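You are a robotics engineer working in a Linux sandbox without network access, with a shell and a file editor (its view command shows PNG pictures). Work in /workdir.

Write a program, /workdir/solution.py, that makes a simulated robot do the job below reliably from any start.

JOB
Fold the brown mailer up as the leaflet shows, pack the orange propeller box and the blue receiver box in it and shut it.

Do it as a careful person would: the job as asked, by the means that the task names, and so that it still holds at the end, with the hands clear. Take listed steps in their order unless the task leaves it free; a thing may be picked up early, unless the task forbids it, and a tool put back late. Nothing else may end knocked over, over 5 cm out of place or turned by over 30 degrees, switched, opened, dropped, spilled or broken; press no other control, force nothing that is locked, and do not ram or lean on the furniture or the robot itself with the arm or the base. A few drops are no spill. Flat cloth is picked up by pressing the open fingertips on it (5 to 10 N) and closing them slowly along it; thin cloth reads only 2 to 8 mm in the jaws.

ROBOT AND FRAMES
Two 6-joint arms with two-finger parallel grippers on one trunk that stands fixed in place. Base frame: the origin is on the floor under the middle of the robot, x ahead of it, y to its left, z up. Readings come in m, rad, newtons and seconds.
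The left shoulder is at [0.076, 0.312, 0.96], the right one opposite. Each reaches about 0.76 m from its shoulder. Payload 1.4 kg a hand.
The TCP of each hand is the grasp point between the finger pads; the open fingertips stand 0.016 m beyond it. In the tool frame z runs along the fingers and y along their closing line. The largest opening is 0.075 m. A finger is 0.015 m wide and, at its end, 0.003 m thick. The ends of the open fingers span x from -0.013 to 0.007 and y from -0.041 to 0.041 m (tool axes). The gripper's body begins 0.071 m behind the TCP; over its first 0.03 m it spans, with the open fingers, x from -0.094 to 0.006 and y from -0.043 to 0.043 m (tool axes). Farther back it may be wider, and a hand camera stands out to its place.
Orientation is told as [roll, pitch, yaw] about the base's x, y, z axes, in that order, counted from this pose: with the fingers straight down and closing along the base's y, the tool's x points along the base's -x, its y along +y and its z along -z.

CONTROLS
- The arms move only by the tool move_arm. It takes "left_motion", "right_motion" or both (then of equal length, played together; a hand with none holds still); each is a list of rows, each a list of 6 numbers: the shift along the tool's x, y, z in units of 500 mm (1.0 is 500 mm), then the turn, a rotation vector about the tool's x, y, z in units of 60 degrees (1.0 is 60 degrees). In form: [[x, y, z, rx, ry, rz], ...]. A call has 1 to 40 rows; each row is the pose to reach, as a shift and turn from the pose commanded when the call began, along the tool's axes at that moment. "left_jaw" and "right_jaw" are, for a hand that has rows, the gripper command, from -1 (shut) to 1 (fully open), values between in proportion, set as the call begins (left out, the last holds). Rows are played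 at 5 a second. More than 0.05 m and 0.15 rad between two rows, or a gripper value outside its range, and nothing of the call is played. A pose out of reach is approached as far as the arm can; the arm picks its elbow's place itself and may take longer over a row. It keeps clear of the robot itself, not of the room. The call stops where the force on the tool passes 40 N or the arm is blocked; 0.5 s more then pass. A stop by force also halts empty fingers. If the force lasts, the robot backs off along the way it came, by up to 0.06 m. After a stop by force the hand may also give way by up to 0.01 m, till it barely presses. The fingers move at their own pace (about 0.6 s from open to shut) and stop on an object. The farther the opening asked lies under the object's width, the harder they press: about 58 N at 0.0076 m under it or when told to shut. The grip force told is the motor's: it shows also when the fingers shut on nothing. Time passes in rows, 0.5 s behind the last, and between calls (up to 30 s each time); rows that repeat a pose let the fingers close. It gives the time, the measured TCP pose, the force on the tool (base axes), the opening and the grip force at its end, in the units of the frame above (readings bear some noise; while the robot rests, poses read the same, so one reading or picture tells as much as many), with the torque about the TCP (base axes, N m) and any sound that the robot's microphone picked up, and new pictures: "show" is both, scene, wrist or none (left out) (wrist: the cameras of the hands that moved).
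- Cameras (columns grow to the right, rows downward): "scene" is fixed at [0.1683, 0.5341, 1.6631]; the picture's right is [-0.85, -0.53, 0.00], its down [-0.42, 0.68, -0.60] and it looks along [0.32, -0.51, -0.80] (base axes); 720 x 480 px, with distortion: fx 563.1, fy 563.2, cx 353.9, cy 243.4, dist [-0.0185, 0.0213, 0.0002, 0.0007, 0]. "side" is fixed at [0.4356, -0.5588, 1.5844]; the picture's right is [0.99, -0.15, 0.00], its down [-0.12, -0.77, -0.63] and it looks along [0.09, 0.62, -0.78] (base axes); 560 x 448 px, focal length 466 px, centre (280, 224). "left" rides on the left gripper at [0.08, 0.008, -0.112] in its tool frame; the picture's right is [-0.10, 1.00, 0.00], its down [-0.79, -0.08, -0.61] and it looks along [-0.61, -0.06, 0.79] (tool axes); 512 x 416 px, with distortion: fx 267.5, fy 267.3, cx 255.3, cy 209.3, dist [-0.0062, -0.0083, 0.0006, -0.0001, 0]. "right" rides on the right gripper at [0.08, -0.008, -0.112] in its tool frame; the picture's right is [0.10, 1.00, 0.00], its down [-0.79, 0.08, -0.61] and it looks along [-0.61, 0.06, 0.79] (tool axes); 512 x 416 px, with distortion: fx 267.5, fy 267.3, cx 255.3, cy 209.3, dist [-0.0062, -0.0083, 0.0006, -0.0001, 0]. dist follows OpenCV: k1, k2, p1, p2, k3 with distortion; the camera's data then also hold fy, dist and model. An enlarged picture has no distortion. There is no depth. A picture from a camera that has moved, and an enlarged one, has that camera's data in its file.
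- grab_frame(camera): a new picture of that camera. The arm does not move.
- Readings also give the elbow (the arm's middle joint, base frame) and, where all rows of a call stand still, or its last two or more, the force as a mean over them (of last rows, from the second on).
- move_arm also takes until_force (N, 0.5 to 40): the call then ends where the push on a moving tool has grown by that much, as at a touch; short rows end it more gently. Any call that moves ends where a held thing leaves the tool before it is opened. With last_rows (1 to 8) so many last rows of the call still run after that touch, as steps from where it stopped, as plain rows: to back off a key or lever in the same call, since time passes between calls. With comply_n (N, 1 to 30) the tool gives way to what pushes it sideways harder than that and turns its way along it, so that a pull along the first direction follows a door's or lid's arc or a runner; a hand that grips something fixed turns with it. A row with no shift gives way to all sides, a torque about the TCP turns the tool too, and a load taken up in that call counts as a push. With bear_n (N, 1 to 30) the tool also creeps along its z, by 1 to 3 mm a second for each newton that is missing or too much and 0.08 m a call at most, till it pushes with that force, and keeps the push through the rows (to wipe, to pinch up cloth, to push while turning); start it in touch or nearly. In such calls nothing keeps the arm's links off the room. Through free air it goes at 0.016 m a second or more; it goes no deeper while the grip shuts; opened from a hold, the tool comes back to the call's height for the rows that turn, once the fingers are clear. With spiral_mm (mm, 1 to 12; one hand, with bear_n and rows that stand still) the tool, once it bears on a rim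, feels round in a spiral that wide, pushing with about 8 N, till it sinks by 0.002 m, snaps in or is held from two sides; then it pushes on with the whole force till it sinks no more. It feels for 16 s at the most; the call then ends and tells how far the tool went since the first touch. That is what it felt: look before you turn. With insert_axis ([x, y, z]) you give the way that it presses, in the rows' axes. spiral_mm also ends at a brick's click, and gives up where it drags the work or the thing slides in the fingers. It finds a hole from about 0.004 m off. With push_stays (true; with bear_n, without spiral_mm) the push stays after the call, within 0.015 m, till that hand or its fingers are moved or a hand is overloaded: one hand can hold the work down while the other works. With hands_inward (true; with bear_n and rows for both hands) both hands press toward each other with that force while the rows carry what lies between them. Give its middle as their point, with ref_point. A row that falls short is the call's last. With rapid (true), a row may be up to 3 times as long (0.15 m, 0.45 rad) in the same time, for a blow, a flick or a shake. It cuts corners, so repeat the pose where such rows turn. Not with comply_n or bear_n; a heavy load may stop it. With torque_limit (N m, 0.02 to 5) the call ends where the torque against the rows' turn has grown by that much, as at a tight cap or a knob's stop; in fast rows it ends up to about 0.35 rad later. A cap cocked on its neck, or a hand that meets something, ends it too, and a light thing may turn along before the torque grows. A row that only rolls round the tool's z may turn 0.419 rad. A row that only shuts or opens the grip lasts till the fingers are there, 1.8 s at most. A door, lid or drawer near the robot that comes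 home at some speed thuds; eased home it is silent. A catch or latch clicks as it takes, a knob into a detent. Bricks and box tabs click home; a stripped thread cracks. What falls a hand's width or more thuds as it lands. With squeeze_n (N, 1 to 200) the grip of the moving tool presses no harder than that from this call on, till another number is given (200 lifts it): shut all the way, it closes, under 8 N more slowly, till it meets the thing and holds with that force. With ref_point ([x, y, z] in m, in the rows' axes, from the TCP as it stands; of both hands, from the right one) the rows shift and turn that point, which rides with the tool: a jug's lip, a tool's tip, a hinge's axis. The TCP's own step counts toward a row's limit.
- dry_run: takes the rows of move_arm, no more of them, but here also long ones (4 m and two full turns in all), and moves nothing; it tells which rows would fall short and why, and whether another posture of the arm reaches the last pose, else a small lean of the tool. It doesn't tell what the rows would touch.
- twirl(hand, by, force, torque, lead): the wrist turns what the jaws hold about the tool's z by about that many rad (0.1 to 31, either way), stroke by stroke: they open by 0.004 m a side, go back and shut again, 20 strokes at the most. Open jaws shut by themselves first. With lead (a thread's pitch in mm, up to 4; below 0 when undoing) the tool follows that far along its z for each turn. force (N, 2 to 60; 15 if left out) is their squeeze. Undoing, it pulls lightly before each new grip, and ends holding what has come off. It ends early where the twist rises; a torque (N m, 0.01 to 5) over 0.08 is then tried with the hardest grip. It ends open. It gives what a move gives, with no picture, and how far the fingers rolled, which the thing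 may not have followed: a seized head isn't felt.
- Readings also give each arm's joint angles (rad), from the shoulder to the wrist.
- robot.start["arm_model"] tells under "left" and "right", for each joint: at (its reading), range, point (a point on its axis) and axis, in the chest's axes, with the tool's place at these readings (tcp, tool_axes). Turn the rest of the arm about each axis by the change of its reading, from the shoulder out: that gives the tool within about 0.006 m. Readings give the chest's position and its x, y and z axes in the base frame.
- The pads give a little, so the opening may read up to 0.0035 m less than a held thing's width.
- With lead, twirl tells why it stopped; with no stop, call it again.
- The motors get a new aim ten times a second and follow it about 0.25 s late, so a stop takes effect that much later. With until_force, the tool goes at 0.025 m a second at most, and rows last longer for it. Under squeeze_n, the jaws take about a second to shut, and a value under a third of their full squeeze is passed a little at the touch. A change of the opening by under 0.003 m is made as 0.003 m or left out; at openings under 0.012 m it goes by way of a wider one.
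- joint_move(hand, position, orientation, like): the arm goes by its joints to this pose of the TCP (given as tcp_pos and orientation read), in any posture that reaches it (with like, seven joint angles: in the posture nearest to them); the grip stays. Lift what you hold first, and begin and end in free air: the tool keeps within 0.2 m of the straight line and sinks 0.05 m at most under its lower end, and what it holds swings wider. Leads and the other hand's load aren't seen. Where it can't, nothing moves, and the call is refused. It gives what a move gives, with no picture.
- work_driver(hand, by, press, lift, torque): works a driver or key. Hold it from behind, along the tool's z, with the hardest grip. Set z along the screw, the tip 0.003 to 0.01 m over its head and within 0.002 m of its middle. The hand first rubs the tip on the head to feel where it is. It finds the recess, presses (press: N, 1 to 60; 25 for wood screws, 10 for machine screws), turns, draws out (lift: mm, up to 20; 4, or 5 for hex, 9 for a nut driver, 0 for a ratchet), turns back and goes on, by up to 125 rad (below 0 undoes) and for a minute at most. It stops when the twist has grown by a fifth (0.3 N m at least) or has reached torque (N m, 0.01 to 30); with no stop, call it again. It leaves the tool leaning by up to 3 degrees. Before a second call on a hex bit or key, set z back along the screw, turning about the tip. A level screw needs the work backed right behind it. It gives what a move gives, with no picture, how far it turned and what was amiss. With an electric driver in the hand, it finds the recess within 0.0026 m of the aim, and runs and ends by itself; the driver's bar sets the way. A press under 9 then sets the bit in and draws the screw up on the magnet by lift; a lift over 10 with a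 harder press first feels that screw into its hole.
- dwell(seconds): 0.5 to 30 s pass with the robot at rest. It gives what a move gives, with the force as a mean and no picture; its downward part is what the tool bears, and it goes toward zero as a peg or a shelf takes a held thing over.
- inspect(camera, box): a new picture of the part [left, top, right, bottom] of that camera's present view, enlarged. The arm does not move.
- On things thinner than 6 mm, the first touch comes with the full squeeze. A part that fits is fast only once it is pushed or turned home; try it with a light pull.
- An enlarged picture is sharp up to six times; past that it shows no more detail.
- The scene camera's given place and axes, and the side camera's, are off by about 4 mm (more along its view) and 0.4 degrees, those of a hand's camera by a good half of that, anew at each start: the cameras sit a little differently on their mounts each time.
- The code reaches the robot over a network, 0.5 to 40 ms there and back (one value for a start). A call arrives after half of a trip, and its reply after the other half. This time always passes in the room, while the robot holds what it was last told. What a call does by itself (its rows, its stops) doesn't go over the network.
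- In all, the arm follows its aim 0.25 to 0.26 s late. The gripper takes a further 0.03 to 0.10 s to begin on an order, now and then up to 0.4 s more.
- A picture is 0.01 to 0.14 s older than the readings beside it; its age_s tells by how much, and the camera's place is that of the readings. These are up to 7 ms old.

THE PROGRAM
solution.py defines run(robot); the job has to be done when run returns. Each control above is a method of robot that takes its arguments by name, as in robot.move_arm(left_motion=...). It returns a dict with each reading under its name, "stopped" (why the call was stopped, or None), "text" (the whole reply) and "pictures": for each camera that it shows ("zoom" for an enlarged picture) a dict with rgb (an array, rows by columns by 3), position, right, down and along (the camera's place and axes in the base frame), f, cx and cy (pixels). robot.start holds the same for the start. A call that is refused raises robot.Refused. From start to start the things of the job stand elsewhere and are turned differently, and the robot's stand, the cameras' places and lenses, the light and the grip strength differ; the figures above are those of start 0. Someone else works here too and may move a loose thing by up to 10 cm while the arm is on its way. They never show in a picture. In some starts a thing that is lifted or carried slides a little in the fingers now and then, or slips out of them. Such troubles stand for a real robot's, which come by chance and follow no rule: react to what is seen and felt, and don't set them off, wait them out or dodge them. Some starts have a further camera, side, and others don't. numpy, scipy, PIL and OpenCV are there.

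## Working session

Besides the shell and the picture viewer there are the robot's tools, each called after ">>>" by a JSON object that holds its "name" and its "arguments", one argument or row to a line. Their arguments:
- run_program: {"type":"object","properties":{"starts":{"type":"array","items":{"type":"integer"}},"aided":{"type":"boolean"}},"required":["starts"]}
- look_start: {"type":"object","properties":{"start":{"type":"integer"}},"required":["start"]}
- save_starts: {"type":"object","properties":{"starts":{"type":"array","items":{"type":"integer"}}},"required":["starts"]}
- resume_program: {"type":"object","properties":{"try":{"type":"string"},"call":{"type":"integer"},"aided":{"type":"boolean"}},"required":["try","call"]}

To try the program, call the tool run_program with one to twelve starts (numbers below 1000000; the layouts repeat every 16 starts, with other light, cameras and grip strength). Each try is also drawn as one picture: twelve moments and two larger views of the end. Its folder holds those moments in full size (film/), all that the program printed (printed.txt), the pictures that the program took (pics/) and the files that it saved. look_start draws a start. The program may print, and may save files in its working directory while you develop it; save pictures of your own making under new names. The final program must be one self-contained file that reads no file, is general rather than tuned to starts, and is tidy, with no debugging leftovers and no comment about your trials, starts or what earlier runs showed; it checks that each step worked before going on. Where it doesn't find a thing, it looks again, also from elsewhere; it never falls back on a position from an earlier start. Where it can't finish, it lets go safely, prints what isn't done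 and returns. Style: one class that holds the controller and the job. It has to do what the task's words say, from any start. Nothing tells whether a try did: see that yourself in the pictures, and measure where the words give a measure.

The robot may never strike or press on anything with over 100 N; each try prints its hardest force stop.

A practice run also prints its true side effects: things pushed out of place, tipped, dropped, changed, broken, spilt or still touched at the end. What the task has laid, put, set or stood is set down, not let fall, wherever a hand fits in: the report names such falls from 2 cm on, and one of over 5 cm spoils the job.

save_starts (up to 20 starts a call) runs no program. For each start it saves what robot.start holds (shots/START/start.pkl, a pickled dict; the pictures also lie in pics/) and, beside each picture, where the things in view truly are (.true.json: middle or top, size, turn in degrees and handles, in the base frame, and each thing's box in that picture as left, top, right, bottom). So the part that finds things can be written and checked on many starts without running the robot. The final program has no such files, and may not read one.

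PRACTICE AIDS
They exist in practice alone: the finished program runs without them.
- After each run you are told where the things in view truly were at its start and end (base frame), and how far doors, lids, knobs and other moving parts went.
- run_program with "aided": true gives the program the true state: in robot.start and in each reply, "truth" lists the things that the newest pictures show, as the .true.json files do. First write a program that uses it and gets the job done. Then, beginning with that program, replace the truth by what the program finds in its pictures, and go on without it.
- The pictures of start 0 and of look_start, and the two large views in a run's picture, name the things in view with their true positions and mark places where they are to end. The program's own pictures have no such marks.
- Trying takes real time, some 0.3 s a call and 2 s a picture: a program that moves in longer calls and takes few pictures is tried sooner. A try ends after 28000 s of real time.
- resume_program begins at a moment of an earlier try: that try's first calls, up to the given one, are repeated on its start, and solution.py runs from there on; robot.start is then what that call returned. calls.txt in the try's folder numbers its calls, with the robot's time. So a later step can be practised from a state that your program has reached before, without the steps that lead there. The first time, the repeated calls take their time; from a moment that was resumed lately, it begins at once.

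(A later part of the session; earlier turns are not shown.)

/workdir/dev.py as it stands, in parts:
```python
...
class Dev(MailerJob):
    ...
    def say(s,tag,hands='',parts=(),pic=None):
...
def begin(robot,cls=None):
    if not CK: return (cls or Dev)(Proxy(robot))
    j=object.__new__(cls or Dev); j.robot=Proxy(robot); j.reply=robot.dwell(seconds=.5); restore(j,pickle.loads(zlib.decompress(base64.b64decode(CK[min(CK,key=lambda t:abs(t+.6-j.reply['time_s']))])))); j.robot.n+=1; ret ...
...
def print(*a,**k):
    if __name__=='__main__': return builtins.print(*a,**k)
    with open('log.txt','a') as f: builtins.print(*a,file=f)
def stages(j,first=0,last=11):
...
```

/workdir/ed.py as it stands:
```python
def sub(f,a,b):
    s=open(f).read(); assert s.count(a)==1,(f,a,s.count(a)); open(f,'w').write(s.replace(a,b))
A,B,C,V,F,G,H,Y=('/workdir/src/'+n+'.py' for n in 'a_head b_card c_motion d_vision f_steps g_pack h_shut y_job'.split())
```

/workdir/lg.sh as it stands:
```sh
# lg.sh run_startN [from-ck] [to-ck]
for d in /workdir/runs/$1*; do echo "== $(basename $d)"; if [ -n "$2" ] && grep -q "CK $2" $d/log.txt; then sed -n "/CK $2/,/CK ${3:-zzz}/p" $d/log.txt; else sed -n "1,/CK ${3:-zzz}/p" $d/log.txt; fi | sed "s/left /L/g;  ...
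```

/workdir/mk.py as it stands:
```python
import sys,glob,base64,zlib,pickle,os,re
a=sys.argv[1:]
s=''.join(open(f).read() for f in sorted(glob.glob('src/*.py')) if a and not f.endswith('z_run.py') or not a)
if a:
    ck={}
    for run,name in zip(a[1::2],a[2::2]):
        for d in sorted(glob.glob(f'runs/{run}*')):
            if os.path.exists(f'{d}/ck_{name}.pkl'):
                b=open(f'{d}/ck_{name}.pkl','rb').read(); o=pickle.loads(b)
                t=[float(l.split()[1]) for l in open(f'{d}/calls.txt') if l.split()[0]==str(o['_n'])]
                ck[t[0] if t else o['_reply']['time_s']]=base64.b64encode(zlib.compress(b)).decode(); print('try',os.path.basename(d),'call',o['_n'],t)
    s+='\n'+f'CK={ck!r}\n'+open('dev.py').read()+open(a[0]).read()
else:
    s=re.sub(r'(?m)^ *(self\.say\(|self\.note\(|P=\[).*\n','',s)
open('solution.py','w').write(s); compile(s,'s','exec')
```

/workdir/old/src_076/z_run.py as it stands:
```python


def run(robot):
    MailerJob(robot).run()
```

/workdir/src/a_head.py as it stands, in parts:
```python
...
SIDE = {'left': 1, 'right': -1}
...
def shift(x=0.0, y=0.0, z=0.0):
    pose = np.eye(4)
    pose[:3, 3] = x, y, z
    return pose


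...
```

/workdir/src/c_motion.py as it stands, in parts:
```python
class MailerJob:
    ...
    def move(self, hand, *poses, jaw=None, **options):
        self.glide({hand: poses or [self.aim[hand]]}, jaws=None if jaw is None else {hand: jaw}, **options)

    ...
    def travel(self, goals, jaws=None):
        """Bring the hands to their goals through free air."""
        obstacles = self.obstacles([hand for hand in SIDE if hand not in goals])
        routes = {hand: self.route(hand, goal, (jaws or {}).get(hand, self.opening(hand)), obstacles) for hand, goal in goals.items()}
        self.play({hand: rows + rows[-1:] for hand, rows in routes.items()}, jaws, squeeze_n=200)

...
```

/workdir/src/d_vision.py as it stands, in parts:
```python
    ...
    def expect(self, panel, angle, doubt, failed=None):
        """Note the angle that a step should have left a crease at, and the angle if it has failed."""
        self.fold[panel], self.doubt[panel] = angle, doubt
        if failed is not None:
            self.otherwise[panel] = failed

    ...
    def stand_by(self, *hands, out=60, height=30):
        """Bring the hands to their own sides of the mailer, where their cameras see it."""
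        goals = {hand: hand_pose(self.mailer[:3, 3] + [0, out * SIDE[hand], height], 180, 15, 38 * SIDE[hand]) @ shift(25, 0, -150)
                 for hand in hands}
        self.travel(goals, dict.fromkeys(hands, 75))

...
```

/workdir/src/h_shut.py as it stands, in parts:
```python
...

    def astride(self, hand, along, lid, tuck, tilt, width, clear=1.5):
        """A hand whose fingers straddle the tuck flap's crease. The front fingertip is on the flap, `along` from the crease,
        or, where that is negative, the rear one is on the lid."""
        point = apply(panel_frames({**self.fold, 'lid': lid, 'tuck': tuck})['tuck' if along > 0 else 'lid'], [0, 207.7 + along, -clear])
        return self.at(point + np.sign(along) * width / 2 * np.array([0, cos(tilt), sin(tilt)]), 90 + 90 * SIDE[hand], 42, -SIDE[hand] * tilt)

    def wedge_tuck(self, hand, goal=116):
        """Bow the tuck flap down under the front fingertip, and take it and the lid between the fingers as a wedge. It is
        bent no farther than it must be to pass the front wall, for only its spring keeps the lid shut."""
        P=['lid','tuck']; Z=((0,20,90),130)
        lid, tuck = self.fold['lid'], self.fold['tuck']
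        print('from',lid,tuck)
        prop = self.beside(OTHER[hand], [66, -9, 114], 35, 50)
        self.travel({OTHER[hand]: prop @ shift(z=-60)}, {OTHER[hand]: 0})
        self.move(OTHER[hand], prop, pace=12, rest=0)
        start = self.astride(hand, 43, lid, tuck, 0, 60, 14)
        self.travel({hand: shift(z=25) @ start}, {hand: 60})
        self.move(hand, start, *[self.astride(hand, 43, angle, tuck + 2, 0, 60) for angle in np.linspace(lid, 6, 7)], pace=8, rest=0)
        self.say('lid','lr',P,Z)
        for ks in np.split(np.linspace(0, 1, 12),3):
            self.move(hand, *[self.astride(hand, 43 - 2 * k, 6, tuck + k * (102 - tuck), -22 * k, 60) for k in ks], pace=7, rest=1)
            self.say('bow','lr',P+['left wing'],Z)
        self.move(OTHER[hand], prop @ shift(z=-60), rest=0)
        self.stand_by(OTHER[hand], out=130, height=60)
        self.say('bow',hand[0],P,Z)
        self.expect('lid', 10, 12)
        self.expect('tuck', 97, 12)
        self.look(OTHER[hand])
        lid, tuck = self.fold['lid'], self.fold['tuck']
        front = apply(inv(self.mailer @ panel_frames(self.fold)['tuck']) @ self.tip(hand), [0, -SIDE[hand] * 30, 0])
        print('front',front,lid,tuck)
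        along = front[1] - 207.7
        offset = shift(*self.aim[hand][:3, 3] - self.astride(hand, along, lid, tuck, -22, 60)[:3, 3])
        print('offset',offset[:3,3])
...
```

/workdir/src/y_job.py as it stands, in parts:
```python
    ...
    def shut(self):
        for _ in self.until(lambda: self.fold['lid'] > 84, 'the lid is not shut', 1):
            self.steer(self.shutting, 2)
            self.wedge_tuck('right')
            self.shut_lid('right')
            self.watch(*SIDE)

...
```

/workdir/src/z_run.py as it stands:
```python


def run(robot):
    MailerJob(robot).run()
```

```bash
cd /workdir && cat > t.py <<'E'
from ed import *
s=open(H).read()
i=s.index("        print('from',lid,tuck)"); k=s.index("        self.expect('lid', 10, 12)")
s=s[:i]+'''        start = self.astride(hand, 44, lid, tuck, 15, 60, 22, 14)
        self.travel({hand: shift(z=20) @ start}, {hand: 60})
        self.move(hand, start, *[self.astride(hand, 43, angle, tuck + 1, 15, 60, 22) for angle in np.linspace(lid, 13, 7)],
                  *[self.astride(hand, 43, 13, angle, 12, 60, 22) for angle in np.linspace(tuck, 88, 7)], pace=7)
        self.say('88',hand[0],P,Z)
        self.move(hand, *[self.astride(hand, 42, 13 - 5 * k, 88 + 14 * k, 12 - 34 * k, 60, 22 + 20 * k) for k in np.linspace(0, 1, 7)], pace=7, rest=2)
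        self.say('bow',hand[0],P,Z)
'''+s[k:]
s=s.replace("tilt, width, clear=1.5):","tilt, width, lean=42, clear=1.5):").replace("90 + 90 * SIDE[hand], 42, -SIDE[hand] * tilt)","90 + 90 * SIDE[hand], lean, -SIDE[hand] * tilt)")
open(H,'w').write(s)
sub(Y,"""            self.wedge""","""            self.stand_by('left', out=130, height=60)
            self.wedge""")
E
python t.py; cat > x.py <<'E'
def run(robot):
    j=begin(robot); j.VERB=1; j.QUIET=0; stages(j,10)
E
python mk.py x.py 077 fold_tuck
```

```text
try 077_start4 call 658 [1127.8]
```

>>> {"name": "resume_program", "arguments": {
  "try": "077_start4",
  "call": 658,
  "aided": true
}}

```text
start 4: the program ran to its end; ended at 1179 s after 50 calls; force stops 0; side effects: none; picture: runs/082_start4/film.png
truly, at the start (base frame, m): brown mailer middle [0.464, -0.021, 0.741], turned -173.0 degrees; orange propeller box middle [0.525, 0.203, 0.748], turned 83.0 degrees; brown mailer inside top [0.465, -0.025, 0.742], turned -173.0 degrees; blue receiver box middle [0.522, -0.341, 0.748], turned 143.0 degrees; quadcopter motor middle [0.334, -0.52, 0.754], turned 30.0 degrees; quadcopter motor middle [0.334, -0.585, 0.754], turned -50.0 degrees; yellow flight battery middle [0.409, -0.515, 0.75], turned -78.0 degrees; orange propeller middle [0.489, -0.515, 0.768], turned -95.0 degrees; arm middle [0.406, 0.605, 0.763], turned -140.0 degrees; blue propeller middle [0.544, -0.515, 0.768], turned -92.0 degrees; scrap tray middle [0.469, 0.395, 0.755], turned -90.0 degrees; long peg board middle [0.544, -0.515, 0.755], turned -90.0 degrees; gold thumb nut middle [0.459, 0.596, 0.768], turned -90.0 degrees; white aerial middle [0.599, -0.515, 0.79], turned -90.0 degrees; quadcopter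 frame middle [0.469, -0.756, 0.76], turned -90.0 degrees; top deck middle [0.459, 0.65, 0.766], turned -90.0 degrees
truly, at the end (base frame, m): brown mailer middle [0.439, -0.042, 0.741], turned -88.0 degrees; orange propeller box middle [0.467, -0.021, 0.75], turned -88.0 degrees; brown mailer inside top [0.443, -0.042, 0.742], turned -88.0 degrees; blue receiver box middle [0.414, -0.045, 0.75], turned 91.0 degrees; brown mailer left wall top middle [0.436, 0.042, 0.798], turned to 90.1 degrees (shut 90.0, open 0.0); brown mailer right wall top middle [0.442, -0.126, 0.798], turned to 89.1 degrees (shut 90.0, open 0.0); brown mailer left front ear middle [0.408, 0.04, 0.768], turned to 89.4 degrees (shut 90.0, open 0.0); brown mailer left lid wing middle [0.435, 0.036, 0.784], turned to 88.7 degrees (shut 90.0, open 0.0); brown mailer right front ear middle [0.413, -0.127, 0.768], turned to 89.4 degrees (shut 90.0, open 0.0); brown mailer right lid wing middle [0.44, -0.12, 0.784], turned to 88.7 degrees (shut 90.0, open 0.0); brown mailer left outer wall middle [0.436, 0.044, 0.77], turned to 89.5 degrees (shut 90.0, open 0.0); brown mailer left inner wall middle [0.437, 0.039, 0.77], turned to 89.2 degrees (shut 90.0, open 0.0); brown mailer right outer wall middle [0.442, -0.128, 0.77], turned to 89.5 degrees (shut 90.0, open 0.0); brown mailer right inner wall middle [0.442, -0.123, 0.77], turned to 90.2 degrees (shut 90.0, open 0.0); brown mailer tuck flap middle [0.391, -0.044, 0.785], turned to 95.1 degrees (shut 90.0, open 0.0); brown mailer lid middle [0.442, -0.042, 0.804], turned to 83.4 degrees (shut 90.0, open 0.0)
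truly, parts that move: brown mailer left lid wing turns from 90 (shut) to 0 (open) degrees: 88.7 at the start, 88.7 to 88.8 on the way, 88.7 at the end; brown mailer left wall top turns from 90 (shut) to 0 (open) degrees: 90.2 at the start, 90.1 to 90.2 on the way, 90.1 at the end; brown mailer right lid wing turns from 90 (shut) to 0 (open) degrees: 86.7 at the start, 86.6 to 88.7 on the way, 88.7 at the end; brown mailer right wall top turns from 90 (shut) to 0 (open) degrees: 89.1 at the start, 89.1 to 89.1 on the way, 89.1 at the end; brown mailer left outer wall turns from 90 (shut) to 0 (open) degrees: 89.5 at the start, 89.5 to 89.5 on the way, 89.5 at the end; brown mailer left inner wall turns from 90 (shut) to 0 (open) degrees: 89.1 at the start, 89.1 to 89.2 on the way, 89.2 at the end; brown mailer right outer wall turns from 90 (shut) to 0 (open) degrees: 89.5 at the start, 89.5 to 89.5 on the way, 89.5 at the end; brown mailer right inner wall turns from 90 (shut) to 0 (open) degrees: 90.2 at the start, 90.2 to 90.2 on the way, 90.2 at the end
UNFINISHED shut the lid is not shut
```

```bash
cd /workdir && sh lg.sh 082
```

```text
== 082_start4
663 88 r 1,15,157 e 1,-1,2 F 0,-1,2 w 60 | 14,86 | 5,2,0,0
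665 bow r 0,21,136 e 0,-4,4 F 0,-3,1 w 60 | 15,92 | 4,3,0,0
668 look eci 0.51 [-4.8 -2.8] 0 
front [  0.8 240.2  -3.9] 14.978941313079103 92.94767239921215
offset [ 2.7 -0.6 -1.9]
670 k 0.25 r 1,20,134 e 0,-5,2 F -1,2,1 w 55 | 15,97 | 5,3,0,0
672 k 0.50 r 1,21,136 e 0,-5,4 F 1,-3,1 w 49 | 13,99 | 5,3,0,0
674 k 0.75 r 1,23,135 e 0,-4,3 F 1,-6,1 w 41 | 13,108 | 4,2,0,0
676 k 1.00 r 0,25,133 e 0,-5,3 F -1,2,2 w 36 | 12,121 | 4,-3,0,0
679 look eci 0.49 [-4.2 -2. ] 0 
12.122445378910196 120.36540654776654
rear -35.093639788232935
681 20 r 0,20,131 e -1,-5,3 F 0,2,2 w 36 | 19,120 | 4,2,0,0
683 32 r 1,5,121 e 0,-6,2 F 0,1,2 w 36 | 31,121 | 4,3,0,0
685 44 r 1,-4,110 e 0,-4,0 F -1,0,1 w 36 | 43,115 | 4,10,2,0
687 56 r 0,-12,97 e -1,-2,0 F 1,0,1 w 36 | 54,114 | 4,13,2,0
689 62 r 1,-14,92 e 0,-1,1 F -1,-1,1 w 36 | 59,113 | 3,13,2,0
691 68 r 1,-16,85 e 0,0,1 F 0,0,1 w 36 | 64,113 | 3,15,2,0
693 71 r 0,-21,73 e 0,5,4 F 0,1,1 w 42 | 73,102 | 3,16,2,0
695 76 r 0,-29,72 e 0,5,4 F 0,-1,2 w 52 | 77,100 | 3,16,2,0
697 83 r -2,-34,70 e -2,6,5 F 1,-2,2 w 60 | 82,97 | 3,16,2,0
699 90 r -3,-31,69 e -3,10,10 F 6,-3,13 w 60 | 87,92 | 3,16,2,0
700 pressed r -3,-31,69 e -3,10,10 F 6,-3,13 w 60 | 87,92 | 3,16,2,0
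703 off r 1,-42,108 e 1,-1,-1 F 0,-1,-1 w 60 | 83,95 | 3,14,2,0
708 look eici 0.45 [-4.3 -1.7] 0 
UNFINISHED the lid is not shut
{front: 90, back: 89, lid: 83, tuck: 95, Lfront ear: 89, Lback ear: 89, Louter: 90, Ltop: 90, Linner: 89, Lwing: 89, Rfront ear: 89, Rback ear: 89, Ro
```

```bash
cd /workdir; ls; wc -l src/*.py; cat x.py; cat src/h_shut.py
```

```text
cal.pkl
cal1.py
cal2.py
cal3.py
calc.py
dev.py
ed.py
fit.py
geo.py
lg.sh
lib0.py
lib1.py
mk.py
off.py
old
p.sh
pics
pics.py
rp.py
runs
sh.py
shots
solution.py
src
start0
t.py
util.py
v
vp.py
vt.py
vt1.py
vt2.py
vt3.py
vt4.py
vt5.py
x.py
x1.py
x2.py
x3.py
x4.py
   86 src/a_head.py
  231 src/b_card.py
  244 src/c_motion.py
  231 src/d_vision.py
  325 src/f_steps.py
   80 src/g_pack.py
  117 src/h_shut.py
  186 src/y_job.py
    4 src/z_run.py
 1504 total
def run(robot):
    j=begin(robot); j.VERB=1; j.QUIET=0; stages(j,10)

    # ---------------------------------------------------------------- shutting

    def on_tuck(self, hand, lid, tuck, tilt, along=36):
        point = apply(panel_frames({**self.fold, 'lid': lid, 'tuck': tuck})['tuck'], [-SIDE[hand] * 18, 207.7 + along, 0])
        return self.at(point, 90 + 90 * SIDE[hand], 44, -SIDE[hand] * tilt)

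    def hold_lid(self, hand):
        """Pinch the tuck flap, stand the lid upright and bear on it."""
        lid, tuck = self.fold['lid'], self.fold['tuck']
        tilt = max(15, lid + tuck)
        start = self.on_tuck(hand, lid, tuck, tilt)
        self.travel({hand: shift(z=40) @ start}, {hand: 50})
        self.move(hand, start, pace=10)
        self.move(hand, jaw=0, rest=6, squeeze_n=50)
        steps = [(lid + k * (-4 - lid), tilt + k * max(0, 28 - tilt)) for k in np.linspace(0, 1, 7)]
        self.move(hand, *[shift(z=-2.5) @ self.on_tuck(hand, lid, tilt - lid, tilt) for lid, tilt in steps], pace=6)
        self.press(hand, 9, 12)
        self.say('borne',hand[0],['lid','tuck'],((0,60,110),130))
        self.expect('lid', -6, 8)
        self.expect('tuck', tilt + 12, 10)
        self.look(OTHER[hand])

    def fold_wing(self, hand, last):
        wing = hand + ' wing'

        def pose(angle, behind=6):
            x, y, z = apply(panel_frames({**self.fold, wing: angle})[wing], [-SIDE[hand] * 116, 165, -behind])
            return self.beside(hand, [abs(x), y, z], np.interp(angle, [0, 70], [14, 28]), 47)

        first = self.fold[wing] - 3
        start = pose(first, 22)
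        self.travel({hand: start @ shift(z=-40)}, {hand: 0})
        P=[wing,'lid','tuck']; Z=((0,60,110),130)
        self.move(hand, start, *map(pose, np.linspace(first, last, 18)), pace=8, rest=2)
        self.robot.dwell(seconds=8)
        self.move(hand, *map(pose, np.linspace(last, 60, 10)), pose(60) @ shift(z=-50), pace=10)
        self.say('wing off','',P,Z)
        self.expect(wing, 88, 35)

    def free_lid(self, hand):
        self.move(hand, shift(z=1) @ self.tip(hand), jaw=50, rest=4, squeeze_n=200)
        self.move(hand, shift(z=15) @ self.aim[hand] @ shift(z=-40))
        self.expect('lid', min(-17, self.fold['lid']), 9)
        self.expect('tuck', self.fold['tuck'], 12)

    def bend_tuck(self, hand):
        """Turn the pinched tuck flap down against the lid."""
        lid, tilt = self.fold['lid'], self.fold['lid'] + self.fold['tuck']
        steps = [(lid + k * (-25 - lid), tilt + k * (72 - tilt)) for k in np.linspace(0, 1, 12)]
        self.move(hand, *[shift(z=-4) @ self.on_tuck(hand, lid, tilt - lid, tilt) for lid, tilt in steps], pace=7)
        self.say('bent',hand[0],['lid','tuck'],((0,60,110),130))
        self.robot.dwell(seconds=5)
        self.move(hand, *[shift(z=-2) @ self.on_tuck(hand, -22, tilt + 22, tilt) for tilt in (66, 58, 50, 42)], pace=7)
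        self.expect('lid', -23, 8)
        self.expect('tuck', 56, 12)

    def astride(self, hand, along, lid, tuck, tilt, width, lean=42, clear=1.5):
        """A hand whose fingers straddle the tuck flap's crease. The front fingertip is on the flap, `along` from the crease,
        or, where that is negative, the rear one is on the lid."""
        point = apply(panel_frames({**self.fold, 'lid': lid, 'tuck': tuck})['tuck' if along > 0 else 'lid'], [0, 207.7 + along, -clear])
        return self.at(point + np.sign(along) * width / 2 * np.array([0, cos(tilt), sin(tilt)]), 90 + 90 * SIDE[hand], lean, -SIDE[hand] * tilt)

    def wedge_tuck(self, hand, goal=116):
        """Bow the tuck flap down under the front fingertip, and take it and the lid between the fingers as a wedge. It is
        bent no farther than it must be to pass the front wall, for only its spring keeps the lid shut."""
        P=['lid','tuck']; Z=((0,20,90),130)
        lid, tuck = self.fold['lid'], self.fold['tuck']
        start = self.astride(hand, 44, lid, tuck, 15, 60, 22, 14)
        self.travel({hand: shift(z=20) @ start}, {hand: 60})
        self.move(hand, start, *[self.astride(hand, 43, angle, tuck + 1, 15, 60, 22) for angle in np.linspace(lid, 13, 7)],
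                  *[self.astride(hand, 43, 13, angle, 12, 60, 22) for angle in np.linspace(tuck, 88, 7)], pace=7)
        self.say('88',hand[0],P,Z)
        self.move(hand, *[self.astride(hand, 42, 13 - 5 * k, 88 + 14 * k, 12 - 34 * k, 60, 22 + 20 * k) for k in np.linspace(0, 1, 7)], pace=7, rest=2)
        self.say('bow',hand[0],P,Z)
        self.expect('lid', 10, 12)
        self.expect('tuck', 97, 12)
        self.look(OTHER[hand])
        lid, tuck = self.fold['lid'], self.fold['tuck']
        front = apply(inv(self.mailer @ panel_frames(self.fold)['tuck']) @ self.tip(hand), [0, -SIDE[hand] * 30, 0])
        print('front',front,lid,tuck)
        along = front[1] - 207.7
        offset = shift(*self.aim[hand][:3, 3] - self.astride(hand, along, lid, tuck, -22, 60)[:3, 3])
        print('offset',offset[:3,3])
        width = along * sin(goal) / sin(60) + 3
        for k in np.linspace(0, 1, 5)[1:]:
            jaw = 60 + k * (width - 60)
            self.move(hand, offset @ self.astride(hand, along, lid + k * (8 - lid), tuck + k * (goal - tuck), -22, jaw), jaw=jaw, pace=5)
            self.say('k %.2f'%k,hand[0],P,Z)
        self.expect('lid', 8, 8)
        self.expect('tuck', goal, 8)
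        self.look(OTHER[hand])
        print(self.fold['lid'],self.fold['tuck'])

    def shut_lid(self, hand):
        """Lead the wedged tuck flap in behind the front wall, let it go, and press the lid home with the rear finger."""
        def lid_at(angle):
            return self.mailer @ panel_frames({**self.fold, 'lid': angle})['lid']

        P=['lid','tuck']; Z=((0,20,90),130)
        first, width = self.fold['lid'], self.opening(hand)
        grip = inv(lid_at(first)) @ self.aim[hand]
        along = apply(grip, [0, SIDE[hand] * width / 2, 0])[1] - 207.7
        print('rear',along)
        for lid in (20, 32, 44, 56, 62, 68):
            self.move(hand, lid_at(lid) @ shift(y=-(lid - first) / 20) @ grip, pace=6)
            self.say(lid,hand[0],P,Z)
        for lid, tilt, wider in ((71, 28, 6), (76, 14, 16), (83, 4, 24), (90, 0, 24)):
            self.move(hand, self.astride(hand, along - 3, lid, 0, tilt, width + wider), jaw=width + wider, pace=6)
            self.say(lid,hand[0],P,Z)
        self.press(hand, 10, 8)
        self.say('pressed',hand[0],P,Z)
        self.robot.dwell(seconds=8)
        self.rise(hand, 50)
        self.say('off',hand[0],P,Z)
        self.expect('lid', 90, 12, 50)
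        self.expect('tuck', 89, 8, 55)
```

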